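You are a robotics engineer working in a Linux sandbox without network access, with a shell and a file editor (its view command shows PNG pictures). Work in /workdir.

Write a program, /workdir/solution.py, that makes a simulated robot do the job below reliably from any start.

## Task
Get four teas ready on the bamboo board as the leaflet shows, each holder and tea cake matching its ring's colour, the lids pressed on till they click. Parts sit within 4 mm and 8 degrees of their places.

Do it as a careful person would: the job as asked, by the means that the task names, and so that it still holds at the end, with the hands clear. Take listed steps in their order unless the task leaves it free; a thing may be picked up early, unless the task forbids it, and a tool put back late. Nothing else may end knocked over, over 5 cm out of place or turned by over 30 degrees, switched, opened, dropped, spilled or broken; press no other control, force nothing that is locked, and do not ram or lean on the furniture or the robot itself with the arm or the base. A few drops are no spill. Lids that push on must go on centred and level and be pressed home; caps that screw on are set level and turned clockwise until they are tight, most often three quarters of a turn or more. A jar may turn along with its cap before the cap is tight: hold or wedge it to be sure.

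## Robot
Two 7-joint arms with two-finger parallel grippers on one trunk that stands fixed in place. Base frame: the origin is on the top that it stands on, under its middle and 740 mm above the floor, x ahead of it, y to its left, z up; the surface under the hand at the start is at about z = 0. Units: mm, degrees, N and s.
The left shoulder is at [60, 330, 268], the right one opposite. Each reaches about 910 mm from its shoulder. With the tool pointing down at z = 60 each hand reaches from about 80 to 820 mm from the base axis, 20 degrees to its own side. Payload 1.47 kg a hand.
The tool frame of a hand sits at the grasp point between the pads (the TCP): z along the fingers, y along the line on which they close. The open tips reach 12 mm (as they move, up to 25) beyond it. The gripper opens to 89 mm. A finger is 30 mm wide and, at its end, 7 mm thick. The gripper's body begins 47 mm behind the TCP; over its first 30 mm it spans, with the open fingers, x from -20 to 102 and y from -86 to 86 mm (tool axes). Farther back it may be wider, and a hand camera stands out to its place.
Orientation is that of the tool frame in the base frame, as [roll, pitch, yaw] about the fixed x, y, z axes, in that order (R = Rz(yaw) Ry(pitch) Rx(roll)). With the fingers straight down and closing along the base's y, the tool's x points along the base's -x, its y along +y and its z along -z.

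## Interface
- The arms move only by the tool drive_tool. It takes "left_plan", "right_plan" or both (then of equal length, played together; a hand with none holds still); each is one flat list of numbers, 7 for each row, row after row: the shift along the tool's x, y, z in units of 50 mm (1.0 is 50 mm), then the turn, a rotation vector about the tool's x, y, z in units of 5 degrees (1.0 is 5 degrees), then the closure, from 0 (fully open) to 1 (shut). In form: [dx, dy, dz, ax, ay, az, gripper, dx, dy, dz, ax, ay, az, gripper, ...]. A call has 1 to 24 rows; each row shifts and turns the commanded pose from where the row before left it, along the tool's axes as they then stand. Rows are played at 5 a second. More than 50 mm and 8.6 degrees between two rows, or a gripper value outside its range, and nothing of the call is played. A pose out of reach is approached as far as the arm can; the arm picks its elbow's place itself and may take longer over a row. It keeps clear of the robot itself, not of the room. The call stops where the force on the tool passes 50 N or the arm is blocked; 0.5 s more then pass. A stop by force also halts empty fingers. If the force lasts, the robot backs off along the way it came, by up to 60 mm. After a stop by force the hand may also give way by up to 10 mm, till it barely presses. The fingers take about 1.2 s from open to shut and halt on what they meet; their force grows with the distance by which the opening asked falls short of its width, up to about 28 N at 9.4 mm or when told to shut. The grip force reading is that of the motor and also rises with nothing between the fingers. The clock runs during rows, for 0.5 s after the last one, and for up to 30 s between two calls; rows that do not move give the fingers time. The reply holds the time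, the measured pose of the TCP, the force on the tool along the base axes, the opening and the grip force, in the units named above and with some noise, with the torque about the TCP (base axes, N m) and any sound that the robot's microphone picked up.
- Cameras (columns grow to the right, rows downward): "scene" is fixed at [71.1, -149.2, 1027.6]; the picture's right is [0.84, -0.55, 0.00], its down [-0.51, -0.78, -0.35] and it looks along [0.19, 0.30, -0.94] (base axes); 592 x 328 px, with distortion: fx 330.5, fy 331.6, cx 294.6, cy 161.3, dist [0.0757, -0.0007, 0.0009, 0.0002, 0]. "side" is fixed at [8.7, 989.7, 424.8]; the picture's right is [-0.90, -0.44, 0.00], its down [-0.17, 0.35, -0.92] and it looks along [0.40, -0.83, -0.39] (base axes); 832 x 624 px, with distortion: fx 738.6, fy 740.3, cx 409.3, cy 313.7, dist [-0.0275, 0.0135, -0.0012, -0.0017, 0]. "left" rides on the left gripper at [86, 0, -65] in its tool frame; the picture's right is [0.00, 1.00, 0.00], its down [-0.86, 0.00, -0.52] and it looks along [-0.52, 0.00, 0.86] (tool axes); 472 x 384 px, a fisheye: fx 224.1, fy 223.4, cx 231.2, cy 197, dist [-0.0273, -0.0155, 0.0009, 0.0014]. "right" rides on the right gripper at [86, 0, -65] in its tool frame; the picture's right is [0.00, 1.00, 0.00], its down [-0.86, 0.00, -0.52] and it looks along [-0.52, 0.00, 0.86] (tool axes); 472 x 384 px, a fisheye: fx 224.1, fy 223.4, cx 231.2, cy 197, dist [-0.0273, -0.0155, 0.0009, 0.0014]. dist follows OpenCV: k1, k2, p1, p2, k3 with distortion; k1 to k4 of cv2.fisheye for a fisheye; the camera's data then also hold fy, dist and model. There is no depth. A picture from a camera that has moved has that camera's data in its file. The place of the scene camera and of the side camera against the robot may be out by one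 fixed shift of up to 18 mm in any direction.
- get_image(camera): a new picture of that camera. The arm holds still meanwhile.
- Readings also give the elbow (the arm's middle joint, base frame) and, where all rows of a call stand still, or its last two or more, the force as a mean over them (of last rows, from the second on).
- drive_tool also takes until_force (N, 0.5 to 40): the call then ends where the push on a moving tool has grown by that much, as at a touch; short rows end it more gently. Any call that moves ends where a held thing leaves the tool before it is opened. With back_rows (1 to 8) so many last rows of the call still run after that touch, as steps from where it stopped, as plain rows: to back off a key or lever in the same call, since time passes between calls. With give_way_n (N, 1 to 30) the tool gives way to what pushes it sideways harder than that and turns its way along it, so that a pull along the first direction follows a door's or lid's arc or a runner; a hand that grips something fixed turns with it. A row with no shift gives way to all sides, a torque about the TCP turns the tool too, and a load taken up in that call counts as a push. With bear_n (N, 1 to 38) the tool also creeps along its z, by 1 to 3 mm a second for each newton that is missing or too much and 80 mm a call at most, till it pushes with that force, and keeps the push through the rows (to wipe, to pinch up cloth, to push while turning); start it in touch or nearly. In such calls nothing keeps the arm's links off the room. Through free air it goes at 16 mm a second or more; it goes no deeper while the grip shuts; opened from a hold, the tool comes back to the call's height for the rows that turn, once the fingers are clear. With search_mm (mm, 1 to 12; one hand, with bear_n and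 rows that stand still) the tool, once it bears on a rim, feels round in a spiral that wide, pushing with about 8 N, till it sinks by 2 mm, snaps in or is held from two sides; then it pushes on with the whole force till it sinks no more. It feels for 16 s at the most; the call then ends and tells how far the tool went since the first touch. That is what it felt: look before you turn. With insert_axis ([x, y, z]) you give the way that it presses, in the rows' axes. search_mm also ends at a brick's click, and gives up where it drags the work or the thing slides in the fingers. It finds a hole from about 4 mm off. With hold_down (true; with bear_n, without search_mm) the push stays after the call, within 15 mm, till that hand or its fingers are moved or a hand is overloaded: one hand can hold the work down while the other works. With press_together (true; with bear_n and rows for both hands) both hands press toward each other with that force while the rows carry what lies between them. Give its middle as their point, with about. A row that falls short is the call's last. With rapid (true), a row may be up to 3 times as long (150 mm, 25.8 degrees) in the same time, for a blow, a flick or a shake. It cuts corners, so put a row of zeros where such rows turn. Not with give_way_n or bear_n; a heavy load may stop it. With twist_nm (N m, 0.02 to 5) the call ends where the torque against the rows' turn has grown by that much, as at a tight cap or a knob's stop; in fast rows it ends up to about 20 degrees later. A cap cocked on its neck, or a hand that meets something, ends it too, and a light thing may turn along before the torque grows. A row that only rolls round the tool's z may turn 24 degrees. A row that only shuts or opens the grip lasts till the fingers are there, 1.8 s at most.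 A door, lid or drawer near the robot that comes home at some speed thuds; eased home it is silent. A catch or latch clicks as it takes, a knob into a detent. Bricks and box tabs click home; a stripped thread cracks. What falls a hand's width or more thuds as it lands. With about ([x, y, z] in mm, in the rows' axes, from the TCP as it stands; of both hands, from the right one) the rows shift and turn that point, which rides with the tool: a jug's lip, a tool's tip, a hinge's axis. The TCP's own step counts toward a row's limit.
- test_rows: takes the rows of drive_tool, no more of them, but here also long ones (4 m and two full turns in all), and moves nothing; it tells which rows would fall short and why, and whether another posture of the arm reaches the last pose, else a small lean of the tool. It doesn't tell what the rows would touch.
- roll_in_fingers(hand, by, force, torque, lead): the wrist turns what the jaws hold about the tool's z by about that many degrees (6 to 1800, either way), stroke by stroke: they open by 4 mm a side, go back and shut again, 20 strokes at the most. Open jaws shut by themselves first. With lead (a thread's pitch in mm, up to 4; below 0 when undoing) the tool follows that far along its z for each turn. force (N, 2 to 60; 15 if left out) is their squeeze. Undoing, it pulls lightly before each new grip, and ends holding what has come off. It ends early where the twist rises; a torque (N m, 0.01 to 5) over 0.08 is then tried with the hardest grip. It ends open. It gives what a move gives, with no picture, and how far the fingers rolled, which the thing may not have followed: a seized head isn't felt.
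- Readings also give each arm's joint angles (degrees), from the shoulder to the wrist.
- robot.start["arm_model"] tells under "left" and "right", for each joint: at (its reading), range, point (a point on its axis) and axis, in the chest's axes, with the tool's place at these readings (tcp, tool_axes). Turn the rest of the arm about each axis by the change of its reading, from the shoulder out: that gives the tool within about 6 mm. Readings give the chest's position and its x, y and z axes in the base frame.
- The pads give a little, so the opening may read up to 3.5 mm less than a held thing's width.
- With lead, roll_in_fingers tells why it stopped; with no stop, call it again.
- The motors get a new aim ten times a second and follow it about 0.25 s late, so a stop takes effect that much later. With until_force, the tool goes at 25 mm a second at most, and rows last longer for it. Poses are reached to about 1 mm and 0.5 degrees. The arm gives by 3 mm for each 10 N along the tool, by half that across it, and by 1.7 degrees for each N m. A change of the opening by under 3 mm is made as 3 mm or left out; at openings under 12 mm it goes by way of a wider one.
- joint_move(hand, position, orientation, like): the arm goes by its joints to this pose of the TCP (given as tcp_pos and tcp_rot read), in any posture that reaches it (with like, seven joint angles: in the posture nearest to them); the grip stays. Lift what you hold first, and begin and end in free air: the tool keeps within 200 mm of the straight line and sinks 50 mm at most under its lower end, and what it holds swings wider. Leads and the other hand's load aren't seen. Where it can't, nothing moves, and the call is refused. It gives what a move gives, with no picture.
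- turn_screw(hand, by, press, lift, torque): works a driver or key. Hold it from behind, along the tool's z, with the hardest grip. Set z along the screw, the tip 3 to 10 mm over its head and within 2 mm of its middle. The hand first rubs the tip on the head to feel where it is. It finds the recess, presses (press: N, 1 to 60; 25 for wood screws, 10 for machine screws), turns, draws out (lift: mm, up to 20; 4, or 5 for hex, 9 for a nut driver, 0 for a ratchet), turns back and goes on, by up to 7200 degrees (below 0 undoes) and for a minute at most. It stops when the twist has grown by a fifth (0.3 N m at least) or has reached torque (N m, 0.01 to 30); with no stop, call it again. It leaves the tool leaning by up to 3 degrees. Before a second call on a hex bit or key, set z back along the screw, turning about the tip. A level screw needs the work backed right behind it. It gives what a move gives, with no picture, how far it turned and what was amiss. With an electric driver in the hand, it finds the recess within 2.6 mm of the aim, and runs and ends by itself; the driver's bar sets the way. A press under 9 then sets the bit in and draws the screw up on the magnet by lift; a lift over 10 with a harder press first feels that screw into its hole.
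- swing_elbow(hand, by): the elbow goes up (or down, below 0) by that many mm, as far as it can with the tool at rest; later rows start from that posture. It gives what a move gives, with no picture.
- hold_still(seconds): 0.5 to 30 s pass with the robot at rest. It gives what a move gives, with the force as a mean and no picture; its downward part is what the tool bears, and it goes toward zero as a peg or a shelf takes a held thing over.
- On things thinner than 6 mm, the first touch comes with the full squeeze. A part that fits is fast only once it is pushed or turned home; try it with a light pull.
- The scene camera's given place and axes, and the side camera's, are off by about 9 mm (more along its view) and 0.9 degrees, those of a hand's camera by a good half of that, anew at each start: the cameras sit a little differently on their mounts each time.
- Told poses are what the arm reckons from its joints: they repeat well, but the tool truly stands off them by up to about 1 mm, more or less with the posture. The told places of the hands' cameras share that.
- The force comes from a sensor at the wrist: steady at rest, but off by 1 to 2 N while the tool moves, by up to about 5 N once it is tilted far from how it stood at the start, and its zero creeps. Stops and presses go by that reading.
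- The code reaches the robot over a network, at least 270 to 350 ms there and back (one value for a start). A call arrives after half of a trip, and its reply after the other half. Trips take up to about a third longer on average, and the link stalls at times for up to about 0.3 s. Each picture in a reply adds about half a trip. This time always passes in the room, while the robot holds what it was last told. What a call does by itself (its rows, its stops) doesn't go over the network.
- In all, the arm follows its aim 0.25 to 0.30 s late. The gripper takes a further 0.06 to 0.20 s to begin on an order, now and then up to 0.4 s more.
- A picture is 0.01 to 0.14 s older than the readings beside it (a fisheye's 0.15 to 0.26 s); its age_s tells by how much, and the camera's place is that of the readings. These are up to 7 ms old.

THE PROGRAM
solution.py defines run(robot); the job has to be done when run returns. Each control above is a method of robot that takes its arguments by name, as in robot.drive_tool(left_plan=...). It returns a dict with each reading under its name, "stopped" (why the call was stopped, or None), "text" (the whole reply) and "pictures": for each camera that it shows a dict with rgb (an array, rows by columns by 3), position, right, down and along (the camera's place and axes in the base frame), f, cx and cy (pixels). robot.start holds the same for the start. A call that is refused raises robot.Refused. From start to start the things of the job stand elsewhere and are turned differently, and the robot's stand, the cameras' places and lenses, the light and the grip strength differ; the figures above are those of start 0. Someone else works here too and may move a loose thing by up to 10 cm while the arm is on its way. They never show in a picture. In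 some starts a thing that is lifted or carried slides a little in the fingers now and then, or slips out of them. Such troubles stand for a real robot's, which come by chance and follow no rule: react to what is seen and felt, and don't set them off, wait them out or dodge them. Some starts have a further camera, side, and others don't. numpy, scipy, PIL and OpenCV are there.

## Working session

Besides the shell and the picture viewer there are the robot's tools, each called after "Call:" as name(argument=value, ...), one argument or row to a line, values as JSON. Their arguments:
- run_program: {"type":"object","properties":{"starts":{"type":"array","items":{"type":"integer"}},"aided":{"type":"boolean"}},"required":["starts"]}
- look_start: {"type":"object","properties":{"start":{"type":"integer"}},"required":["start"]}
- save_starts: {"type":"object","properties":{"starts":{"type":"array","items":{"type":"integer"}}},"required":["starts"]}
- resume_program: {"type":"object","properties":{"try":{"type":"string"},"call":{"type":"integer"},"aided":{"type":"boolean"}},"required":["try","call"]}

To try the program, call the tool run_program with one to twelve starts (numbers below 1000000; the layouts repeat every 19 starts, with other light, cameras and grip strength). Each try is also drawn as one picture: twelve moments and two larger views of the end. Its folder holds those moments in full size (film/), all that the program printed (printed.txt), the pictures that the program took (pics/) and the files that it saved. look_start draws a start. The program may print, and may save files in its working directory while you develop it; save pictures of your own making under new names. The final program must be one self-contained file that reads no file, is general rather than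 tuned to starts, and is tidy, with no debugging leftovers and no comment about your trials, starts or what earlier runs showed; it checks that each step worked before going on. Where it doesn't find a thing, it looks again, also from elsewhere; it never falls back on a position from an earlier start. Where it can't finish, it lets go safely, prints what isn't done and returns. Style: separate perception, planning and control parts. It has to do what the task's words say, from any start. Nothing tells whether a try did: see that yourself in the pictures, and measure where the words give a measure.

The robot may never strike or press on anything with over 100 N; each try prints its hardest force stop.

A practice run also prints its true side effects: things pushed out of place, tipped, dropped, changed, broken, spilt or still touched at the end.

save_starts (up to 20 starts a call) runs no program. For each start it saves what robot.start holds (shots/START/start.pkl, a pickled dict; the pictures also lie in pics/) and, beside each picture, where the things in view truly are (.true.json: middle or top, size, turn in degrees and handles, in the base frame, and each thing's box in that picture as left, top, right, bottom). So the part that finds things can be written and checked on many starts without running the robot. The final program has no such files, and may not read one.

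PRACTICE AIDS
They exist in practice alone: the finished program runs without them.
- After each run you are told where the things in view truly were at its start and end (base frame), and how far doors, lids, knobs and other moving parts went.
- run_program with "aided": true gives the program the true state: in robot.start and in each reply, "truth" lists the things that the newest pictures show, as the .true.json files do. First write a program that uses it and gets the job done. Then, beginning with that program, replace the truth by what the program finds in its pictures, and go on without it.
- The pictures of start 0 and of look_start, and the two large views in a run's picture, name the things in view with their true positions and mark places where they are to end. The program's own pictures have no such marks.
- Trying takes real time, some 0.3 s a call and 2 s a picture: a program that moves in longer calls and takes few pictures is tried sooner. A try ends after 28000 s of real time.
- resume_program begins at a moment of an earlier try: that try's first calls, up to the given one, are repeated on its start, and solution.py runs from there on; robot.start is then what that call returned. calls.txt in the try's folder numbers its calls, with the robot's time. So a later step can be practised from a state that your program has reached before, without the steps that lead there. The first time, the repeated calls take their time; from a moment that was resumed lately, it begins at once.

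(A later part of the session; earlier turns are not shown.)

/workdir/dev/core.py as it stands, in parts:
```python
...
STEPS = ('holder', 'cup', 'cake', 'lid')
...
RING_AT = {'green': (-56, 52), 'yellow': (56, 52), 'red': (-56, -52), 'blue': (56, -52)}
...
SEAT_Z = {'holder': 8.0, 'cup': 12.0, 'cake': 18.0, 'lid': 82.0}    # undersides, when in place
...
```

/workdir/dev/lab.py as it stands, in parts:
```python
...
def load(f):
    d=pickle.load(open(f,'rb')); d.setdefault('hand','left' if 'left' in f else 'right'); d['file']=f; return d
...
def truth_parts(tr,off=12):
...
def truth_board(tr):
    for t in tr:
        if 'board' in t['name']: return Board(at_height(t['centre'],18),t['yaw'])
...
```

```bash
cd /workdir; sed -n 300,570p src/b_perception.py; cat dev/tap.py dev/lab.py
```

```text
def contours(part, eye):
    """Lines across which a feature falls, as (feature, points, normals).

    Of a holder that is not close by only the rim counts: its glossy wall mirrors the table. The
    skirt of a lid that lies on the table is mostly in shadow, so its edge is left out.
    """
    def rim(radius, outward):
        spokes = heading(np.arange(0, 360, 5.0))
        points = part.to_world(radius * spokes + RIM[part.kind][0] * UP)
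        normals = unit(np.cross(points - eye, part.to_world(np.cross(UP, spokes)) - part.base))
        return points, normals * outward * np.sign((normals @ part.frame * spokes).sum(1))[:, None]

    close = np.linalg.norm(part.base - eye) < 165
    if part.kind == 'holder' and not close:
        lines = [(part.colour, *rim(RIM['holder'][2], 1))]
    elif part.kind == 'lid' and part.base[2] < 30:
        points, normals = outline(replace(part, kind='lid without skirt'), eye)
        plain = normals[:, 2] > (-0.25 if close else -1)
        lines = [('white', points[plain], normals[plain])]
    else:
        lines = [('matt ' * (part.kind == 'cake') + part.colour, *outline(part, eye))]
    if part.kind in RIM:
        lines.append(('bright', *rim(RIM[part.kind][1], -1)))
    return lines


def part_edges(view, part, reach, others):
    """The part's edges in view, as ring_edges gives them, and the share of them that is in view."""
    lines = contours(part, view.eye)
    found = [(np.zeros((0, 3)), np.zeros((0, 3)), np.zeros(0))]
    for feature, points, normals in lines:
        shown = view.shows(points + normals, others) & view.shows(points - normals, others)
        if shown.any():
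            points, normals = points[shown], normals[shown]
            found.append((points, normals, view.edge_offsets(feature, points, normals, reach)))
    points, normals, offsets = [np.concatenate(column) for column in zip(*found)]
    return points, normals, offsets, len(points) / sum(len(line[1]) for line in lines)


def fit_part(view, guess, others=(), reaches=(5, 3, 1.5), shifts=None, turns=(), least_shown=0.3):
    """Moves a guess onto the edges in the picture; its match tells how well they bear it out.

    shifts and turns list the ways in which it may move, each a vector as long as is likely.
    """
    shifts = np.array([(10, 0, 0), (0, 10, 0)] if shifts is None else shifts, float)
    turns = np.array(turns, float).reshape(-1, 3)
    part, drift = replace(guess, match=0.0, seen_from=view.eye), np.zeros(len(shifts) + len(turns))
    for reach in reaches:
        points, normals, offsets, shown = part_edges(view, part, reach, others)
        if shown < least_shown:
            return part
        pivot = part.on_axis(0.8 * part.height)
        swing = np.radians(np.cross(points - pivot, normals))
        step = robust_step(np.hstack([normals @ shifts.T, swing @ turns.T]), offsets,
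                           max(reach / 4, 0.4), np.ones(len(drift)), drift)
        drift += step
        rotation = turned(step[len(shifts):] @ turns)
        part.base = pivot + rotation @ (part.base - pivot) + step[:len(shifts)] @ shifts
        part.frame = rotation @ part.frame
    points, _, offsets, shown = part_edges(view, part, 1.5, others)
    inside = points + 5 * unit(part.on_axis(0.6 * part.height) - points)
    if shown >= least_shown and view.share_of(part.colour, inside) > 0.25:
        part.match = close_share(view, points, offsets)
    return part


def with_turn(view, part, others=(), within=180):
    """The part, turned about its axis so that a holder's handle lies as in the picture."""
    if part.kind != 'holder':
        return part
    angles = np.arange(-within, within, 2.0)
    spin = Rotation.from_rotvec(angles[:, None] * UP, degrees=True).as_matrix()
    points = part.to_world(np.einsum('aij,pj->api', spin, HANDLE[::2]))
    sideways = (heading(angles + 90) @ part.frame.T)[:, None]

    def colour(offset):
        return view.sample(view.features[part.colour], points + offset * sideways)

    contrast = np.minimum(colour(-1) - colour(-7), colour(1) - colour(7))
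    score = (np.clip(contrast, -0.2, 1.0) * view.shows(points, [part, *others])).sum(1)
    seen = replace(part, frame=part.frame @ spin[gaussian_filter1d(score, 1, mode='wrap').argmax()])
    for reach in (4, 2.5, 1.5):
        points, normals = handle_outline(seen, view.eye)
        shown = view.shows(points, others)
        if shown.sum() < 6:
            return replace(part, handle_seen=False)
        points, normals = points[shown], normals[shown]
        offsets = view.edge_offsets(part.colour, points, normals, reach)
        swing = np.radians(np.cross(points - seen.base, normals)) @ seen.frame[:, 2:]
        seen.frame = seen.frame @ turned(robust_step(swing, offsets, reach / 4, [5], 0) * UP)
    seen.handle_seen = close_share(view, points, offsets) >= 0.5
    return seen if seen.handle_seen else replace(part, handle_seen=False)


def level_under(view, part, board):
    """Height of what a part stands on: its seat, the board, a grey tray or the wooden table."""
    if board.covers(part.base):
        sunk = min(apart(part.base, board.ring(colour)) for colour in RING_AT) < 9
        return SEAT_Z[part.kind] if sunk else BOARD_Z
    around = at_height(part.base, TRAY_Z) + (part.radius + 5) * heading(np.arange(0, 360, 10.0))
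    around = around[view.shows(around, [part])]
    warmth = view.sample(view.chroma.sum(2), around)
    return TABLE_Z if np.sum(warmth > 0.35) > 0.7 * len(around) else TRAY_Z


def fit_standing(view, guess, board, others):
    """An upright part near the guess, at the level of what it stands on."""
    part = fit_part(view, guess, others)
    if part.match > 0.3:
        level = level_under(view, part, board)
        if level != part.base[2]:
            part = fit_part(view, part.at_level(level), others)
    return part


def fit_close(view, part, others):
    """A part that was seen from above, from close by: the two sights tell tray from table."""
    levels = (TABLE_Z, TRAY_Z) if part.base[2] <= TRAY_Z else (part.base[2],)
    fits = [(guess, fit_part(view, guess, others, least_shown=0.2))
            for guess in map(part.at_level, levels)]
    guess, seen = min(fits, key=lambda fit: apart(fit[0].base, fit[1].base) - 3 * fit[1].match
                      + 0.2 * abs(fit[0].base[2] - part.base[2]))
    there = seen.match > 0.35 and apart(seen.base, guess.base) < 4
    return with_turn(view, seen, within=20) if there else None


def overlap(a, b):
    return apart(a.base, b.base) < a.radius + b.radius - 10


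def find_parts(view, board, known):
    """The upright parts in the picture, other than those that are known already."""
    found = []
    for kind, circles in TELLING_CIRCLES.items():
        colours, count = (RING_AT, 3) if kind in ('holder', 'cake') else (['white'], 8)
        z, radius, _ = circles[0]
        for colour, seed in circle_seeds(view, colours, circles, count, matt=kind == 'cake'):
            part, others = Part(kind, colour, at_height(seed, TRAY_Z)), known + found
            inside = at_height(seed, z) + (radius - 5) * heading(np.arange(0, 360, 15.0))
            if view.share_of(colour, inside) < 0.2 or any(overlap(part, p) for p in others):
                continue
            part = fit_standing(view, part, board, others)
            if part.match > (0.8 if kind == 'lid' else GOOD_MATCH):
                part = with_turn(view, part, others)
                may_be_ring = kind == 'holder' and not part.handle_seen and board.covers(part.base)
                if not may_be_ring:
                    found.append(part)
    return found


def fit_held(view, hold, most_slide):
    """How a part lies in the fingers now, given how it lay; None if the picture does not tell."""
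    x, y, z = view.tool.axes.T
    if hold.kind == 'cake':
        ways = dict(shifts=(2 * x, 0.5 * y, z))
    else:
        ways = dict(shifts=(0.5 * x, 0.5 * y, 2 * z), turns=(0.3 * x, 2 * y))
    before, best = view.tool.carrying(hold), None
    for slide in np.arange(0, most_slide, 5):
        guess = replace(before, base=before.base + slide * z)
        part = fit_part(view, guess, least_shown=0.2, **ways)
        if best is None or part.match > best.match + 0.1:
            best = part
        if best.match > 0.7:
            break
    if best.match < 0.45:
        return None
    ends = [np.array([part.base, part.on_axis(part.height)]) - view.eye for part in (before, best)]
    if np.linalg.norm(np.cross(unit(ends[0]), ends[1]), axis=1).max() < 1.3:
        best = replace(before, match=best.match)    # no slide shows across the line of sight
    return view.tool.hold_of(with_turn(view, best, within=20))


class Scene:
    """What is known to stand where."""

    def __init__(self):
        self.board = None
        self.loose = []
        self.placed = {}    # by kind and ring

    def parts(self, *but):
        return [part for part in self.loose + list(self.placed.values()) if part not in but]

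    def stack(self, ring):
        return [self.placed[kind, ring] for kind in STEPS if (kind, ring) in self.placed]

    def missing(self):
        return [(kind, ring) for kind in STEPS for ring in RING_AT
                if (kind, ring) not in self.placed]

    def update(self, view):
        """Finds the loose parts in a picture and forgets those that are plainly gone."""
        for part in list(self.loose):
            others = self.parts(part)
            if apart(part.base, view.eye) > 260 or part_edges(view, part, 1.5, others)[3] < 0.7:
                continue
            seen = fit_standing(view, part, self.board, others)
            if seen.match < 0.35:
                self.loose.remove(part)
            elif seen.match > GOOD_MATCH and (seen.seen_over < 1.1 * part.seen_over
                                              or apart(seen.base, part.base) > 3):
                self.loose[self.loose.index(part)] = with_turn(view, seen, others)
        self.loose += find_parts(view, self.board, self.parts())

    def again(self, part):
        """The present entry of a loose part; None if it has gone from its place."""
        same = [p for p in self.loose if str(p) == str(part) and apart(p.base, part.base) < 8]
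        return same[0] if same else None

    def supply(self, kind, ring):
        """The loose parts that would do for a ring; of a coloured kind, only the surest one."""
        parts = [p for p in self.loose if p.kind == kind and p.colour in (ring, 'white')]
        parts.sort(key=lambda part: part.seen_over / 1000 - part.match)
        lacking = sum(key[0] == kind for key in self.missing())
        return parts[:1 if kind in ('holder', 'cake') else lacking]

    def accounts_for(self, kind):
        """Whether a loose part is known for each ring that lacks one of that kind."""
        rings = [ring for lacking, ring in self.missing() if lacking == kind]
        return len({part for ring in rings for part in self.supply(kind, ring)}) >= len(rings)

    def seat(self, part, ring, turn):
        """The part as it is to stand at the ring, on what is there already."""
        middle = self.board.ring(ring)
        if part.kind in RESTS_ON:
            below = self.placed[RESTS_ON[part.kind], ring].base
            middle = below if part.kind == 'lid' else (middle + below) / 2
        return replace(part, base=at_height(middle, SEAT_Z[part.kind]), frame=turned(turn * UP),
                       squeeze=1.0)

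    def misfit(self, kind, ring):
        """How far a placed part is from its place, as a share of what the task allows."""
        part = self.placed[kind, ring]
        shift = apart(part.base, self.board.ring(ring))
        if kind in RESTS_ON:
            shift = max(shift, apart(part.base, self.placed[RESTS_ON[kind], ring].base))
        skew = abs(wrap(part.turn - self.board.turn)) if kind == 'holder' else 0
        return max(shift / ALLOWED_SHIFT, skew / ALLOWED_TURN)

    def refit_board(self, view, hiding=()):
        board = fit_board(view, self.board, self.parts() + list(hiding), least=0.4)
        if board:
            self.move_board(board)
        return board is not None

    def move_board(self, board):
        spin = turned((board.turn - self.board.turn) * UP)
        for part in self.placed.values():
            part.base = board.centre + spin @ (part.base - self.board.centre)
            part.frame = spin @ part.frame
        self.board = board

    def refit_placed(self, view, kind, ring, hiding=()):
        """Measures a placed part anew; tells whether it was found in its place."""
        part = self.placed[kind, ring]
        others = self.parts(*self.stack(ring)) + list(hiding)
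        if kind == 'cup':
            others.append(self.placed['holder', ring])
        seen = fit_part(view, part, others, reaches=(8, 5, 3, 1.5))
        if seen.match > 0.5:
            self.placed[kind, ring] = with_turn(view, seen, others)
        return seen.match > 0.5

    def unplace(self, kind, ring):
        """Forgets that a part is in its place, and all that was on it."""
        for above in STEPS[STEPS.index(kind):]:
            self.placed.pop((above, ring), None)
import pickle, traceback
np.set_printoptions(precision=1,suppress=True,linewidth=200)
LOG=open('log.txt','w')
def log(*a): print(*a,file=LOG,flush=True)
class Tap:
    """records every picture with readings and truth"""
    def __init__(s,robot): s.r=robot; s.n=0; s.last=robot.start; s.truth=None; s.job=None; s.seen=[]; s.latest={}
    def __getattr__(s,k): return getattr(s.r,k)
    def drive_tool(s,**kw):
        s.last=L=s.r.drive_tool(**kw); h='left' if 'left_plan' in kw else 'right'
        if L['stopped'] or L.get('heard') or 'until_force' in kw or len(kw[h+'_plan'])<=28 or s.job.hold is not None:
            log('      drive',h,len(kw[h+'_plan'])//7,{k:v for k,v in kw.items() if 'plan' not in k} or '',L[h+'_tcp_pos'],'F',L[h+'_contact_force'],'gap',L[h+'_finger_gap'],L[h+'_finger_force'],'t',L['time'],(L['stopped'] or '')[:110],L.get('heard') or '')
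        if L.get('truth'): s.truth=L['truth']; s.watch(L['truth']); s.slide(L,h)
        return L
    def slide(s,L,h):
        hold=s.job.hold
        if hold is None: s.rel=None; return
        P=Pose(np.array(L[h+'_tcp_pos'],float),Rotation.from_euler('xyz',L[h+'_tcp_rot'],degrees=True).as_matrix())
        c=[t for t in L['truth'] if hold.kind in t['name'] and t['name'].startswith(hold.colour) and ('guest' in t['name'])==(hold.kind=='cup')]
        if not c: return
        t=min(c,key=lambda t:np.linalg.norm(np.array(t['centre'])-P.position)); rel=(np.array(t['centre'])-P.position)@P.axes
        if getattr(s,'rel',None) is None: s.rel=(rel,t['tilt'])
        if np.linalg.norm(rel-s.rel[0])>2.2 or abs(t['tilt']-s.rel[1])>2.5:
            log('      SLID',t['name'],rel-s.rel[0],'tilt',t['tilt'],'at',t['centre'],'t',L['time']); s.rel=(rel,t['tilt'])
    def watch(s,truth):
        now=[(t['name'],np.array(t['centre'],float),t['tilt']) for t in truth]
        for t in truth: s.latest[(t['name'],round(t['centre'][0]/40),round(t['centre'][1]/40))]=(s.last['time'],t)
        for n,c,tl in now:
            old=[np.linalg.norm(c-o) for m,o in s.seen if m==n]
            if not old or min(old)>3:
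                s.seen.append((n,c))
                if old and s.last['time']>20 and not (s.job.hold is not None and s.job.hold.kind in n): log('      MOVED',n,c,'tilt',tl,'by',round(min(old)))
    def test_rows(s,**kw):
        r=s.r.test_rows(**kw)
        if 'every row is in reach' not in r['text']: log('      test',r['text'][:230].replace('\n',' '))
        return r
    def get_image(s,camera):
        r=s.r.get_image(camera=camera); s.truth=r.get('truth'); s.watch(s.truth or [])
        arm=[a for a in s.job.arms if a.name==camera]
        pickle.dump(dict(pic=r['pictures'][camera],hand=camera,hold=s.job.hold and vars(s.job.hold),corr=arm and arm[0].correction,stack=list(STACK),scene=pickle.dumps(dump_scene(s.job.scene)),last={k:v for k,v in s.last.items() if k not in('pictures','truth')},truth=s.truth),open(f'v{s.n:03d}_{camera}_{STACK[-1] if STACK else ""}.pkl','wb'))
        log('      pic',s.n,*([s.last[camera+'_tcp_pos'],r['pictures'][camera]['position']-arm[0].pose.position-arm[0].pose.axes@CAMERA_AT] if arm else [])); s.n+=1
        return r
def dump_scene(sc): return dict(board=sc.board and vars(sc.board),loose=[vars(p) for p in sc.loose],placed={k:vars(p) for k,p in sc.placed.items()})
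STACK=[]; TAP=None
def true_of(p):
    best=None
    for t in TAP.truth or []:
        if p.kind in t['name'] and t['name'].startswith(p.colour) and ('guest' in t['name'])==(p.kind=='cup'):
            c=np.array(t['centre'],float)
            if p.kind=='holder': c-=12*heading(t['yaw'])
            e=p.on_axis(p.height/2)-c
            if best is None or np.linalg.norm(e)<np.linalg.norm(best[0]): best=(e,t)
    if best is None or np.linalg.norm(best[0])>60: return ''
    e,t=best
    return f' err {e} tilt {t["tilt"]}'+(f' dturn {wrap(p.turn-t["yaw"]):.1f}' if p.kind=='holder' else '')
def show(p): return f'{p} {p.base} turn {p.turn:.0f} tilt {p.tilt:.1f} match {p.match:.2f}'+true_of(p)
def traced(cls,name,after=None):
    f=getattr(cls,name)
    def g(self,*a,**k):
        if not after: log('  '*len(STACK)+name,*[x for x in a if isinstance(x,(str,Part))],f't={TAP.last["time"]}')
        if name not in('look_from','use'): STACK.append(name)
        try: r=f(self,*a,**k)
        except Setback as e: log('   SETBACK in',name,e); raise
        finally:
            if name not in('look_from','use'): STACK.pop()
        if after: after(self,r,*a)
        return r
    setattr(cls,name,g)
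def verdict():
    L=sorted(TAP.latest.values(),key=lambda e:-e[0]); b=next((t for _,t in L if 'board' in t['name']),None)
    if b is None: return
    B=Board(at_height(b['centre'],18),b['yaw']); out=[]
    for kind in STEPS:
        row=[]
        for ring in RING_AT:
            def pos(t): return np.array(t['centre'],float)-12*heading(t['yaw'])*(kind=='holder')
            t=next((t for _,t in L if kind in t['name'] and ('guest' in t['name'])==(kind=='cup') and t['name'].split()[0] in(ring,'white') and apart(pos(t),B.ring(ring))<25),None)
            row.append('--' if t is None else f"{apart(pos(t),B.ring(ring)):.1f}"+(f"/{wrap(t['yaw']-B.turn):.0f}" if kind=='holder' else '')+(f" z{t['foot_top_z'][0]}" if abs(t['foot_top_z'][0]-SEAT_Z[kind])>1 else '')+(f" tilt{t['tilt']}" if t['tilt']>2 else ''))
        out.append(kind+' '+' '.join(row))
    print('VERDICT',' | '.join(out)); log('VERDICT',' | '.join(out))
_run=run
def run(robot):
    global TAP
    TAP=Tap(robot); init=Job.__init__
    def new(self,robot): init(self,robot); TAP.job=self
    Job.__init__=new
    AFTER=dict(plan=lambda j,t,*a: log('    plan',j.arm.name,show(t.part),t.ring,f'turn {t.grasp.turn:.0f} lean {t.grasp.lean[1]:.0f} -> {wrap(t.turn-t.part.turn+t.grasp.turn):.0f}'),
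       check_hold=lambda j,r,v: log('    hold',j.hold.base,show(v.tool.carrying(j.hold))),
       check_placed=lambda j,r,k,ring: log('    placed',show(j.scene.placed[k,ring]),'off ring',(j.scene.placed[k,ring].base-j.scene.board.ring(ring))[:2]),
       calibrate_camera=lambda j,r: log('    calibrated',j.arm.name,np.round(j.arm.correction,2).tolist(),j.scene.board),
       survey=lambda j,*r: [log('    loose',show(p)) for p in j.scene.loose])
    for n,f in list(vars(Job).items()):
        if callable(f) and not n.startswith('_') and n not in ('run','nearest_arm','next_pair','release_pose','seat','missing','place_next','look_from','use','park','hiding','arms_for','get_ready','work','search','report'): traced(Job,n,AFTER.get(n))
    traced(Scene,'refit_placed',lambda s,r,v,k,ring,*a: log('    refit',r,show(s.placed[k,ring])) if (k,ring) in s.placed else 0)
    traced(Scene,'refit_board',lambda s,r,*a: log('    board',r,s.board.centre,round(s.board.turn,1)))
    close=fit_close
    def logged(view,part,others):
        r=close(view,part,others); log('    close',r and show(r)); return r
    globals()['fit_close']=logged
    try: _run(TAP); verdict()
    except Exception: print(traceback.format_exc()[-300:]); log(traceback.format_exc())
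import sys,pickle,glob,time,os; sys.path.insert(0,'/workdir/dev')
import core
from core import *
np.set_printoptions(precision=2,suppress=True,linewidth=200)
def load(f):
    d=pickle.load(open(f,'rb')); d.setdefault('hand','left' if 'left' in f else 'right'); d['file']=f; return d
def tool(d):
    h=d['hand']; return Pose(np.array(d['last'][h+'_tcp_pos'],float),Rotation.from_euler('xyz',d['last'][h+'_tcp_rot'],degrees=True).as_matrix())
def view(d,corr=np.zeros(6)): return View(d['pic'],tool(d),d['last'][d['hand']+'_finger_gap'],corr)
def truth_parts(tr,off=12):
    out=[]
    for t in tr:
        n=t['name']; c=np.array(t['centre'],float)
        kind='holder' if 'holder' in n else 'cake' if 'cake' in n else 'lid' if 'lid' in n else 'cup' if 'guest cup' in n else None
        if not kind: continue
        if kind=='holder': c=c-off*heading(t['yaw'])
        p=Part(kind,n.split()[0],at_height(c,t['foot_top_z'][0]),turned(t["yaw"]*UP),match=1.0); p.true_tilt=t['tilt']; out.append(p)
    return out
def truth_board(tr):
    for t in tr:
        if 'board' in t['name']: return Board(at_height(t['centre'],18),t['yaw'])
def calib(run,h):
    D=[load(f) for f in sorted(glob.glob(f'{run}/v*_{h}_cal*.pkl')+glob.glob(f'{run}/v*_{h}_first.pkl'))]
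    V=[view(d) for d in D]
    return calibrate(V,truth_board(D[0]['truth'])),truth_board(D[0]['truth'])
def draw(v,rgb,parts,scale=3,gain=1.5,others=None):
    im=cv2.resize(np.clip(rgb[:,:,::-1]*float(gain),0,255).astype(np.uint8),None,fx=scale,fy=scale,interpolation=cv2.INTER_CUBIC)
    for p in parts:
        pts,n,off,sh=part_edges(v,p,1.5,[q for q in (others or parts) if q is not p])
        for (u,w),o in zip((v.project(pts)[0]+.5)*scale-.5,off):
            cv2.circle(im,(int(round(u)),int(round(w))),1,(255,0,255) if np.isfinite(o) else (0,0,255),-1)
    return im
def crop(v,im,p,scale,size=480):
    u=(v.project(p.on_axis(p.height/2))[0]*scale).astype(int)+size
    return cv2.copyMakeBorder(im,size,size,size,size,0)[u[1]-size//2:u[1]+size//2,u[0]-size//2:u[0]+size//2]
def sheet(ims,cols,out='/tmp/m.png'):
    ims=list(ims)
    while len(ims)%cols: ims.append(ims[0]*0)
    cv2.imwrite(out,np.vstack([np.hstack(ims[i:i+cols]) for i in range(0,len(ims),cols)]))
```

```bash
cd /workdir; nproc; free -g | head -2; for d in runs/016_*; do echo == $d; grep -E "SLID|SETBACK" $d/log.txt | grep -v "SLID white.*lid.* 1[0-9][0-9]" | cut -c1-170 | head -14; done
```

```text
2
               total        used        free      shared  buff/cache   available
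Mem:               3           0           3           0           0           3
== runs/016_start0
      SLID yellow cup holder [-2.4 -0.3  0.8] tilt 1 at [310.0, 75.0, 125.0] t 234.2
      SLID white guest cup [ 0.6 -0.5 -2.4] tilt 0 at [310.0, 199.0, 50.0] t 442.7
      SLID red tea cake [-0.7 -0.1 38.4] tilt 1 at [204.0, 197.0, 28.0] t 542.7
      SLID yellow tea cake [-0.4  0.8 37.1] tilt 1 at [309.0, 88.0, 28.0] t 618.2
      SLID blue tea cake [-0.7 -0.4 39.7] tilt 1 at [206.0, 85.0, 28.0] t 751.8
      SLID green tea cake [ 0.6  0.  40.1] tilt 1 at [310.0, 200.0, 28.0] t 800.3
      SLID white cup lid [-0.1 -0.1 -0.4] tilt 1 at [311.0, 86.0, 92.0] t 868.5
      SLID white cup lid [ 61.3 401.1 -17.9] tilt 0 at [311.0, 86.0, 91.0] t 917.1
      SLID white cup lid [-76.8   1.8   9.7] tilt 0 at [311.0, 86.0, 91.0] t 920.1
      SLID white cup lid [ -2.2  -0.4 -22.4] tilt 0 at [311.0, 86.0, 91.0] t 921.9
      SLID white cup lid [-0.9  0.  -7.9] tilt 0 at [311.0, 86.0, 91.0] t 925.2
      SLID white cup lid [-1.1  0.6 -5.2] tilt 0 at [311.0, 86.0, 91.0] t 927.7
      SLID white cup lid [-1.6  0.1 -1.7] tilt 0 at [311.0, 86.0, 91.0] t 935.8
      SLID white cup lid [ 2.   0.  -1.1] tilt 0 at [311.0, 86.0, 91.0] t 939.2
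== runs/016_start12
      SLID red tea cake [-0.3 -0.4  4.2] tilt 1 at [194.0, 154.0, 128.0] t 565.4
      SLID red tea cake [ 0.5  0.3 41.3] tilt 0 at [243.0, 95.0, 28.0] t 578.8
      SLID yellow tea cake [ 0.1 -0.7 38.5] tilt 0 at [348.0, -14.0, 28.0] t 657.1
      SLID blue tea cake [ 0.2  0.1 40.8] tilt 0 at [243.0, -14.0, 28.0] t 757.5
      SLID green tea cake [ 0.5  1.2 40.2] tilt 1 at [347.0, 97.0, 28.0] t 807.4
      SLID white cup lid [-0.4  0.   0.6] tilt 3 at [344.0, -14.0, 93.0] t 858.6
      SLID white cup lid [-0.6  0.5 -0.3] tilt 0 at [344.0, -15.0, 91.0] t 870.7
      SLID white cup lid [136.4 399.7   1.6] tilt 0 at [344.0, -15.0, 91.0] t 908.9
      SLID white cup lid [-75.1   1.    0.1] tilt 0 at [344.0, -15.0, 91.0] t 912.1
      SLID white cup lid [ -0.4   0.1 -26. ] tilt 0 at [344.0, -15.0, 91.0] t 914.2
      SLID white cup lid [-0.7  0.7 -7.6] tilt 0 at [344.0, -15.0, 91.0] t 917.8
      SLID white cup lid [ 0.1 -0.  -3.1] tilt 0 at [344.0, -15.0, 91.0] t 919.8
== runs/016_start16
      SLID white guest cup [ 0.1 -0.1 -2.2] tilt 0 at [318.0, -21.0, 49.0] t 367.5
      SLID white guest cup [ 0.3 -0.3 -3.5] tilt 0 at [317.0, 92.0, 49.0] t 471.1
      SLID red tea cake [-1.  -0.6 39.9] tilt 0 at [212.0, 92.0, 28.0] t 570.1
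      SLID yellow tea cake [-0.2  0.5 40.1] tilt 0 at [317.0, -20.0, 28.0] t 619.0
      SLID blue tea cake [-0.6 -0.6 40.3] tilt 0 at [213.0, -24.0, 28.0] t 678.9
      SLID green tea cake [-1.8  7.4 39.7] tilt 1 at [322.0, 85.0, 28.0] t 727.6
      SLID white cup lid [159.8 409.7  -0.2] tilt 0 at [318.0, -21.0, 91.0] t 861.0
      SLID white cup lid [-74.3  -0.7  -0.6] tilt 0 at [318.0, -21.0, 91.0] t 864.2
      SLID white cup lid [  0.2   0.1 -25.5] tilt 0 at [318.0, -21.0, 91.0] t 866.2
      SLID white cup lid [ 0.3 -0.1 -8.6] tilt 0 at [318.0, -21.0, 91.0] t 869.7
      SLID white cup lid [-1.3  0.3 -2.6] tilt 0 at [318.0, -21.0, 91.0] t 871.7
== runs/016_start18
      SLID blue cup holder [ 2.  -1.1  0. ] tilt 0 at [247.0, 208.0, 126.0] t 175.6
      SLID red tea cake [-0.3 -1.  40. ] tilt 1 at [240.0, 200.0, 28.0] t 563.4
      SLID yellow tea cake [ 1.9  3.5 40.2] tilt 0 at [339.0, 78.0, 28.0] t 613.5
      SLID blue tea cake [-0.8 -0.1 39.5] tilt 0 at [237.0, 86.0, 28.0] t 692.5
      SLID green tea cake [-0.6 -0.3 39.8] tilt 0 at [345.0, 195.0, 28.0] t 741.3
      SLID white cup lid [ 22.6 391.8  -0.9] tilt 0 at [344.0, 83.0, 91.0] t 832.5
      SLID white cup lid [-71.5   1.7  -7.8] tilt 0 at [344.0, 83.0, 91.0] t 835.5
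      SLID white cup lid [ -2.6  -0.4 -23.1] tilt 0 at [344.0, 83.0, 91.0] t 837.4
      SLID white cup lid [-0.8  0.2 -8.2] tilt 0 at [344.0, 83.0, 91.0] t 840.9
      SLID white cup lid [-0.6  0.  -4.9] tilt 0 at [344.0, 83.0, 91.0] t 843.4
      SLID white cup lid [-1.4  0.2 -1.7] tilt 0 at [344.0, 83.0, 91.0] t 850.0
      SLID white cup lid [ 1.8 -0.5 -1.5] tilt 0 at [344.0, 83.0, 91.0] t 854.9
      SLID white cup lid [-2.   0.6 -1.3] tilt 0 at [239.0, 201.0, 91.0] t 987.9
== runs/016_start2
   SETBACK in take the yellow holder is not where it was
   SETBACK in take the yellow holder is not where it was
      SLID yellow cup holder [-1.6  1.8 -0.3] tilt 0 at [349.0, -29.0, 126.0] t 312.3
      SLID red cup holder [ 0.4  2.2 -0.6] tilt 0 at [245.0, 86.0, 125.0] t 369.5
      SLID white guest cup [ 0.1 -1.1 -2.2] tilt 0 at [243.0, -15.0, 49.0] t 486.6
   SETBACK in take the left arm stopped: stopped in row 2 (left hand): the held thing left the tool; the commanded pose is now the measured one
   SETBACK in take the left arm stopped: stopped in row 2 (left hand): the held thing left the tool; the commanded pose is now the measured one
      SLID white guest cup [ 0.  -0.3  1.3] tilt 3 at [243.0, 97.0, 138.0] t 585.4
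      SLID white guest cup [-1.2 -0.5  0.7] tilt 0 at [242.0, 98.0, 49.0] t 599.4
      SLID red tea cake [ 1.   1.2 39.3] tilt 0 at [242.0, 96.0, 28.0] t 646.1
      SLID yellow tea cake [ 0.2 -0.6 40.4] tilt 1 at [348.0, -16.0, 28.0] t 697.3
      SLID blue tea cake [ 0.6 -1.5 39.8] tilt 0 at [243.0, -14.0, 28.0] t 758.6
      SLID green tea cake [ 2.5 -7.6 40.2] tilt 1 at [344.0, 102.0, 28.0] t 810.1
      SLID white cup lid [131.2 413.7   1. ] tilt 0 at [348.0, -16.0, 91.0] t 948.0
== runs/016_start3
      SLID white guest cup [-48.4  30.6  92.5] tilt 85 at [299.0, -145.0, 43.0] t 364.7
   SETBACK in carry the right arm stopped: stopped in row 11 (right hand): the held thing left the tool; the commanded pose is now the measured one
      SLID white guest cup [ 2.5 38.8  3.1] tilt 87 at [326.0, -173.0, 40.0] t 366.3
      SLID white guest cup [-1.  -0.4 -2.3] tilt 0 at [347.0, -65.0, 49.0] t 590.3
   SETBACK in approach a cup is not to be seen
   SETBACK in approach a cup is not to be seen
   SETBACK in approach a cup is not to be seen
   SETBACK in approach a cup is not to be seen
   SETBACK in approach a cup is not to be seen
   SETBACK in approach a cup is not to be seen
   SETBACK in approach a cup is not to be seen
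   SETBACK in approach a cup is not to be seen
   SETBACK in approach a cup is not to be seen
== runs/016_start5
   SETBACK in take the left arm fell short
      SLID white guest cup [ 0.6  0.2 -5.3] tilt 0 at [348.0, -14.0, 49.0] t 389.0
      SLID white guest cup [-0.6  0.2 -2.4] tilt 0 at [243.0, -23.0, 50.0] t 440.7
      SLID white guest cup [ 0.2 -0.2 -2.4] tilt 0 at [244.0, -21.0, 49.0] t 488.5
   SETBACK in drop_cake the cake does not leave the fingers
   SETBACK in set_down the cake does not leave the fingers
   SETBACK in carry the place for the red cake is not where it was
   SETBACK in carry the place for the red cake is not where it was
   SETBACK in check_placed the cup at the green ring is not in place
   SETBACK in inspect the cup at the green ring is not in place
   SETBACK in recover the cup at the green ring is not in place
   SETBACK in approach a cup is not to be seen
   SETBACK in approach a cup is not to be seen
   SETBACK in approach a cup is not to be seen
== runs/016_start7
      SLID red tea cake [ 0.1 -0.8 40.6] tilt 0 at [238.0, 105.0, 28.0] t 595.1
      SLID yellow tea cake [ 0.3 -0.2 38.4] tilt 0 at [338.0, -12.0, 28.0] t 647.3
      SLID blue tea cake [-0.3 -0.5 39.8] tilt 0 at [234.0, -7.0, 28.0] t 707.1
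      SLID green tea cake [ 0.2  0.9 40.1] tilt 0 at [342.0, 99.0, 28.0] t 758.1
      SLID white cup lid [153.6 406.4   0.3] tilt 0 at [338.0, -12.0, 91.0] t 856.7
      SLID white cup lid [-75.4  -0.2  -0.5] tilt 0 at [338.0, -12.0, 91.0] t 859.7
      SLID white cup lid [ -0.4   0.4 -25.8] tilt 0 at [338.0, -12.0, 91.0] t 861.8
      SLID white cup lid [ 0.2  0.6 -7.5] tilt 0 at [338.0, -12.0, 91.0] t 865.4
      SLID white cup lid [-0.5  0.3 -2.7] tilt 0 at [338.0, -12.0, 91.0] t 867.5
```

```bash
cd /workdir; ls runs; grep -n -B12 -A12 "SLID white guest" runs/016_start3/log.txt | cut -c1-200 | sed -n 1,70p; cat runs/016_start3/calls.txt | head -5; cat dev/build.py
```

```text
002_start2
003_start2
004_start2
005_start2
006_start2
007_start2
008_start2
009_start2
010_start2
011_start0
011_start12
011_start5
011_start9
012_start2
013_start0
013_start12
013_start16
013_start2
013_start5
013_start9
014_start0
014_start2
014_start9
015_start0
015_start2
016_start0
016_start12
016_start16
016_start18
016_start2
016_start3
016_start5
016_start7
017_start2
017_start21
017_start24
017_start5
201-    close white cup [ 452.1 -235.3    4. ] turn 0 tilt 0.0 match 0.88 err [ 0.1 -0.3 -0.1] tilt 0
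202-      drive right 7 {'until_force': 4} [452.1, -235.9, 76.5] F [-0.1, 0.4, 0.0] gap 84.5 0.1 t 350.9  
203-      drive right 3  [452.2, -235.9, 76.7] F [0.0, 0.3, -0.1] gap 84.5 0.0 t 352.5  
204-      pic 43 [452.2, -235.9, 76.7] [-0.6 -0.4  0.1]
205-    close white cup [ 452.2 -235.4    4. ] turn 0 tilt 0.0 match 0.74 err [ 0.2 -0.4 -0.1] tilt 0
206-      drive right 3  [453.1, -235.8, 77.6] F [0.0, 0.1, 2.4] gap 56.3 4.2 t 356.2  
207-      drive right 5  [452.7, -235.8, 92.0] F [0.0, 0.3, -0.3] gap 56.3 3.9 t 358.1  
208-      drive right 7  [452.4, -236.0, 173.3] F [0.1, 0.0, -0.1] gap 56.1 4.2 t 360.4  
209-      pic 44 [452.4, -236.0, 173.3] [-0.8 -0.4 -0.3]
210-    hold [ 0.4  0.  72.7] white cup [ 452.8 -236.2  100.6] turn 40 tilt 0.1 match 0.92 err [ 0.8 -0.1  1.5] tilt 0
211-carry t=360.4
212-      drive right 11  [315.9, -91.1, 172.4] F [-0.1, 0.1, -0.1] gap 54.3 0.1 t 364.7 stopped in row 11 (right hand): the held thing left the tool; the commanded pose is now the measured one 
213:      SLID white guest cup [-48.4  30.6  92.5] tilt 85 at [299.0, -145.0, 43.0] t 364.7
214-   SETBACK in carry the right arm stopped: stopped in row 11 (right hand): the held thing left the tool; the commanded pose is now the measured one
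215-recover t=364.7
216-      drive right 3  [315.9, -91.1, 172.4] F [-0.1, 0.2, -0.1] gap 54.3 0.0 t 366.3  
217:      SLID white guest cup [ 2.5 38.8  3.1] tilt 87 at [326.0, -173.0, 40.0] t 366.3
218-      pic 45 [315.9, -91.1, 172.4] [-0.5 -0.5 -0.3]
219-  look_in_seats white cup t=366.3
220-    seen_in_place cup green t=366.3
221-      pic 46 [316.5, 21.1, 150.4] [-0.5 -0.5  0. ]
222-    board True [296.   -9.4  18. ] -89.8
223-    refit False white cup [347.8  46.6  12. ] turn 40 tilt 0.0 match 0.92
224-      pic 47 [354.1, 7.6, 149.8] [-0.4 -0.6  0.1]
225-    board True [296.   -9.2  18. ] -89.8
226-    refit False white cup [347.8  46.8  12. ] turn 40 tilt 0.0 match 0.92
227-    seen_in_place cup yellow t=375.9
228-      pic 48 [354.8, -104.5, 150.7] [-0.3 -0.3 -0.2]
229-    board True [295.2 -10.   18. ] -89.8
--
332-      pic 74 [315.7, -91.3, 171.9] [-0.4 -0.2  0.2]
333-    hold [-0.2  0.  72.3] white cup [315.9 -91.   99.6] turn 40 tilt 0.3 match 0.77 err [-0.2 -0.2  0.5] tilt 1
334-    board True [295.1  -9.7  18. ] -89.8
335-    refit True yellow holder [347.  -65.2   8. ] turn -94 tilt 0.0 match 0.94 err [-0.2 -0.2  0. ] tilt 0 dturn -3.2
336-      drive right 5  [347.9, -65.5, 172.7] F [0.3, -0.3, -0.5] gap 56.3 3.4 t 579.4  
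337-      drive right 9 {'until_force': 4} [347.9, -65.9, 129.8] F [0.4, 0.0, -0.3] gap 56.3 4.4 t 582.1  
338-      drive right 3  [347.7, -65.8, 129.8] F [0.4, 0.0, -0.3] gap 56.3 3.7 t 583.7  
339-      pic 75 [347.7, -65.8, 129.8] [-0.4 -0.4 -0.1]
340-    hold [-0.2  0.  72.3] white cup [347.8 -65.6  57.5] turn 40 tilt 0.2 match 0.88 err [-0.2  0.3  0.4] tilt 1
341-set_down t=583.7
342-      drive right 14 {'until_force': 4} [347.5, -65.6, 88.0] F [0.4, -0.1, -0.3] gap 56.3 3.7 t 588.1  
343-      drive right 7 {'until_force': 3} [347.9, -65.1, 82.7] F [0.3, -0.4, 0.0] gap 56.1 3.7 t 590.3 stopped in row 7 (right hand): the force on the tool changed by as much as was asked; the comman
344:      SLID white guest cup [-1.  -0.4 -2.3] tilt 0 at [347.0, -65.0, 49.0] t 590.3
345-      drive right 3  [348.0, -64.9, 82.7] F [0.5, -0.4, -0.3] gap 84.0 0.1 t 592.5  
346-  seen_in_place cup yellow t=594.9
347-      pic 76 [316.6, -91.1, 150.4] [-0.5 -0.2  0. ]
348-    board True [295.   -9.6  18. ] -89.8
349-    refit True white cup [347.5 -64.8  12. ] turn 40 tilt 0.0 match 0.98 err [ 0.5  0.2 -0.1] tilt 0
350-    placed white cup [347.5 -64.8  12. ] turn 40 tilt 0.0 match 0.98 err [ 0.5  0.2 -0.1] tilt 0 off ring [0.3 0.7]
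351-correct cup yellow t=597.2
352-approach cup t=597.2
353-      pic 77 [319.2, -339.6, 260.5] [-0.3  0.  -0.1]
354-      pic 78 [228.8, -179.3, 221.3] [-0.2 -0.1 -0.3]
355-    loose white lid [ 340.4 -220.4    4. ] turn 0 tilt 0.0 match 1.00 err [-0.6  1.6  0.2] tilt 0
356-    loose white lid [ 339.8 -396.1    4. ] turn 0 tilt 0.0 match 1.00
1 5.6 s drive_tool
2 9.6 s drive_tool
3 15.3 s drive_tool
4 19.3 s drive_tool
5 19.6 s get_image
import sys,glob
s=''.join(open(f).read() for f in sorted(glob.glob('/workdir/src/*.py')))
open('/workdir/dev/core.py','w').write(s)
for extra in sys.argv[1:]: s+='\n\n'+open(f'/workdir/dev/{extra}.py').read()
open('/workdir/solution.py','w').write(s)
```

```bash
cd /workdir; cat > dev/t21.py <<'E'
# history of true offsets at each ring:  t21.py run
from lab import *
for run in sys.argv[1:]:
    print('==',run); last={}; hist={}
    B=None
    for f in sorted(glob.glob(f'runs/{run}/v*.pkl')):
        d=pickle.load(open(f,'rb')); tr=d['truth']
        if not tr: continue
        B=truth_board(tr) or B
        if B is None: continue
        for p in truth_parts(tr):
            for ring in RING_AT:
                o=(p.base-B.ring(ring))[:2]
                if np.linalg.norm(o)<12 and abs(p.base[2]-SEAT_Z[p.kind])<3:
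                    k=(ring,p.kind)
                    if k not in last or np.linalg.norm(o-last[k])>1.1:
                        last[k]=o; hist.setdefault(k,[]).append(f"{os.path.basename(f)[1:4]}({o[0]:.0f},{o[1]:.0f})")
    for ring in RING_AT: print(ring,' | '.join(k+' '+' '.join(hist.get((ring,k),[])) for k in STEPS))
E
python3 dev/t21.py 016_start0 016_start12 016_start16 016_start18 016_start7; grep -n -A28 "^  press_home" runs/016_start18/log.txt | cut -c1-150 | sed -n 1,62p
```

```text
== 016_start0
green holder 019(0,1) | cup 061(-0,1) | cake 102(-0,2) 103(-0,-1) | lid 125(-0,0)
yellow holder 033(-2,0) | cup 047(-2,1) 086(-2,-1) 088(0,-1) 111(-1,0) | cake 084(-3,2) 086(-3,-2) 088(-1,-2) 111(-2,-1) | lid 111(-1,0)
red holder 040(-0,1) 076(1,-0) 132(-0,-1) | cup 068(-0,1) 076(-0,-1) | cake 075(-2,1) 076(-0,-1) 132(-1,-2) | lid 132(-0,-1)
blue holder 026(1,-0) 118(-2,-1) | cup 054(0,-0) 118(-3,-1) | cake 095(-2,-0) 118(-4,-0) | lid 
== 016_start12
green holder 019(0,-0) | cup 061(0,1) | cake 100(-1,1) | lid 122(-1,1)
yellow holder 033(-1,2) 108(-2,1) | cup 047(0,2) 085(-3,2) 086(-2,1) | cake 084(1,2) 085(-3,2) 108(-4,1) | lid 108(-3,1)
red holder 040(-1,2) | cup 068(-1,1) 076(-2,3) | cake 075(0,0) 076(-1,2) | lid 129(-2,3)
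blue holder 026(0,-0) | cup 054(0,2) | cake 093(0,2) | lid 
== 016_start16
green holder 019(1,-1) | cup 061(1,0) 098(-0,1) 119(1,0) | cake 096(6,-7) 097(2,-3) 098(1,-2) | lid 119(1,0)
yellow holder 033(0,-1) 105(-1,-2) | cup 047(0,0) | cake 082(-1,0) 105(0,-1) | lid 105(0,-1)
red holder 040(-0,-0) | cup 068(-0,1) 126(-1,2) | cake 075(-0,1) 126(-2,3) | lid 126(-1,2)
blue holder 026(-1,-1) | cup 054(0,-1) | cake 089(-1,-2) | lid 
== 016_start18
green holder 019(0,1) | cup 061(0,1) 118(-2,2) | cake 097(0,1) 118(-2,2) | lid 118(-2,2)
yellow holder 033(1,1) | cup 047(1,-0) 082(-0,1) 083(1,2) 104(3,1) | cake 082(-2,-4) 083(1,1) 104(2,-0) | lid 104(3,1)
red holder 040(0,1) 125(-1,2) | cup 068(0,1) 125(-2,3) | cake 075(-1,2) 125(-2,3) | lid 125(-2,3)
blue holder 026(1,0) 111(0,-1) | cup 054(1,1) 111(-1,-1) | cake 090(-0,0) 111(-2,-1) | lid 
== 016_start7
green holder 019(-1,-0) 117(-2,1) | cup 061(-2,1) 117(-4,1) | cake 096(-2,-0) 117(-4,1) | lid 117(-4,1)
yellow holder 033(-0,1) 103(-1,-1) | cup 047(-1,1) | cake 082(0,1) | lid 103(0,1)
red holder 040(-0,0) | cup 068(-1,-2) 124(-3,-1) | cake 075(-2,0) 124(-4,0) | lid 124(-3,-1)
blue holder 026(1,0) 110(0,-2) | cup 054(-0,0) | cake 089(-0,0) | lid 
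571:  press_home t=785.2
572-      drive right 4  [343.0, 85.6, 113.6] F [-0.1, -0.3, 3.9] gap 51.8 14.5 t 786.9  
573-      drive right 4  [343.4, 85.7, 113.4] F [-0.1, -0.8, 5.6] gap 51.8 14.6 t 788.5  
574-      drive right 4  [343.6, 86.0, 113.0] F [-0.4, -0.6, 9.4] gap 51.8 15.0 t 790.1  
575-      drive right 4  [343.7, 86.5, 112.8] F [-0.7, -1.2, 12.8] gap 51.8 14.4 t 791.8  
576-      drive right 4  [343.2, 85.4, 111.8] F [-0.5, -0.1, 14.7] gap 51.8 15.2 t 793.4  snap
577-      drive right 4  [343.4, 84.8, 112.4] F [-0.2, 0.4, 1.7] gap 51.8 14.2 t 795.1  
578-      drive right 3  [343.3, 84.8, 111.7] F [0.3, 0.1, 0.0] gap 61.9 0.1 t 796.9  
579-  seen_in_place lid yellow t=799.3
580-      pic 104 [389.8, 24.4, 149.5] [ 0.2 -0.9  0.1]
581-    board True [291.9 140.4  18. ] -92.0
582-    refit True white lid [344.1  83.5  82. ] turn 130 tilt 0.0 match 1.00 err [0.1 0.5 0.2] tilt 0
583-    placed white lid [344.1  83.5  82. ] turn 130 tilt 0.0 match 1.00 err [0.1 0.5 0.2] tilt 0 off ring [2.2 0.9]
584-correct lid yellow t=801.7
585-approach lid t=801.7
586-    plan right white lid [ 340.3 -247.6    4. ] turn 0 tilt 0.0 match 0.99 blue turn 20 lean 0 -> 50
587-      pic 105 [340.4, -247.9, 148.9] [-0.2 -0.7 -0.1]
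588-take t=807.7
589-      drive right 19 {'until_force': 4} [340.5, -248.4, 55.8] F [0.3, -0.1, 0.3] gap 61.9 0.1 t 815.9  
590-      drive right 3  [340.6, -248.3, 56.1] F [0.3, -0.1, 0.3] gap 61.9 0.1 t 817.3  
591-      pic 106 [340.6, -248.3, 56.1] [-0.2 -0.4 -0.1]
592-    close white lid [ 341.  -248.2    4. ] turn 0 tilt 0.0 match 1.00
593-      drive right 5 {'until_force': 4} [340.0, -247.9, 33.9] F [0.7, -0.1, 0.2] gap 61.9 0.1 t 819.8  
594-      drive right 3  [340.1, -247.8, 34.1] F [0.7, 0.0, 0.2] gap 61.9 0.0 t 821.2  
595-      pic 107 [340.1, -247.8, 34.1] [-0.2 -0.5 -0.3]
596-    close white lid [ 341.1 -247.9    4. ] turn 0 tilt 0.0 match 0.83
597-      drive right 3  [340.1, -247.8, 34.1] F [0.6, -0.1, 0.4] gap 52.6 16.2 t 823.7  
598-      drive right 5  [339.9, -248.1, 48.8] F [0.2, -0.1, 0.1] gap 52.6 16.5 t 825.6  
599-      drive right 8  [339.9, -247.9, 149.8] F [0.2, 0.0, 0.0] gap 52.6 16.6 t 828.0  
--
622:  press_home t=843.4
623-      drive right 4  [239.6, 89.2, 113.1] F [0.3, 0.1, 3.2] gap 52.6 16.9 t 845.0  
624-      drive right 4  [239.3, 89.4, 112.6] F [0.2, -0.1, 7.1] gap 52.6 16.8 t 846.7  
625-      drive right 4  [238.9, 88.9, 112.2] F [0.6, 0.3, 9.0] gap 52.6 16.9 t 848.3  
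626-      drive right 4  [239.6, 89.5, 111.9] F [-0.3, -0.1, 11.9] gap 52.6 16.8 t 850.0  
627-      MOVED white guest cup [237.  87.  48.] tilt 1 by 3
628-      SLID white cup lid [-1.4  0.2 -1.7] tilt 0 at [344.0, 83.0, 91.0] t 850.0
629-      drive right 4  [239.7, 89.4, 110.8] F [0.5, -0.1, 14.2] gap 52.6 16.0 t 851.6  snap
630-      drive right 4  [239.4, 89.0, 111.9] F [0.2, 0.5, 3.1] gap 52.6 16.2 t 853.2  
631-      drive right 3  [238.7, 87.8, 110.6] F [0.5, 0.0, 0.2] gap 62.3 0.0 t 854.9  
632-      SLID white cup lid [ 1.8 -0.5 -1.5] tilt 0 at [344.0, 83.0, 91.0] t 854.9
633-  seen_in_place lid blue t=857.2
634-      pic 111 [189.4, 28.9, 150.0] [-0.2 -0.5 -0.3]
635-    board True [291.4 140.6  18. ] -92.1
636-    refit True white lid [236.7  85.5  82. ] turn 50 tilt 0.0 match 1.00
637-    placed white lid [236.7  85.5  82. ] turn 50 tilt 0.0 match 1.00 off ring [-0.7 -1. ]
638-correct lid blue t=859.8
639-approach lid t=859.8
640-    plan left white lid [338.5 353.    4. ] turn 0 tilt 0.0 match 1.00 err [-1.5  1.   0.2] tilt 0 green turn 0 lean 0 -> -120
641-      pic 112 [338.3, 353.4, 149.2] [-1.5 -0.1 -0.5]
642-take t=870.9
643-      drive left 19 {'until_force': 4} [338.4, 352.5, 56.1] F [0.5, -0.1, 0.0] gap 61.9 0.1 t 877.6  
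644-      drive left 3  [338.6, 352.5, 56.3] F [-0.1, 0.4, 0.3] gap 61.9 0.0 t 879.1  
645-      pic 113 [338.6, 352.5, 56.3] [-1.5 -0.1 -0.7]
646-    close white lid [340.  352.5   4. ] turn 0 tilt 0.0 match 0.94 err [-0.   0.5  0.2] tilt 0
647-      drive left 5 {'until_force': 4} [338.1, 352.8, 34.0] F [0.0, 0.5, 0.2] gap 61.9 0.2 t 881.7  
648-      drive left 3  [338.2, 352.8, 34.1] F [0.2, 0.3, 0.2] gap 61.9 0.0 t 883.1  
649-      pic 114 [338.2, 352.8, 34.1] [-1.5 -0.6 -0.5]
650-    close white lid [340.5 352.9   4. ] turn 0 tilt 0.0 match 0.87 err [0.5 0.9 0.2] tilt 0
--
673:  press_home t=909.8
674-      drive left 4  [344.7, 193.1, 113.9] F [0.3, 0.2, 3.6] gap 51.8 15.9 t 911.5  
```

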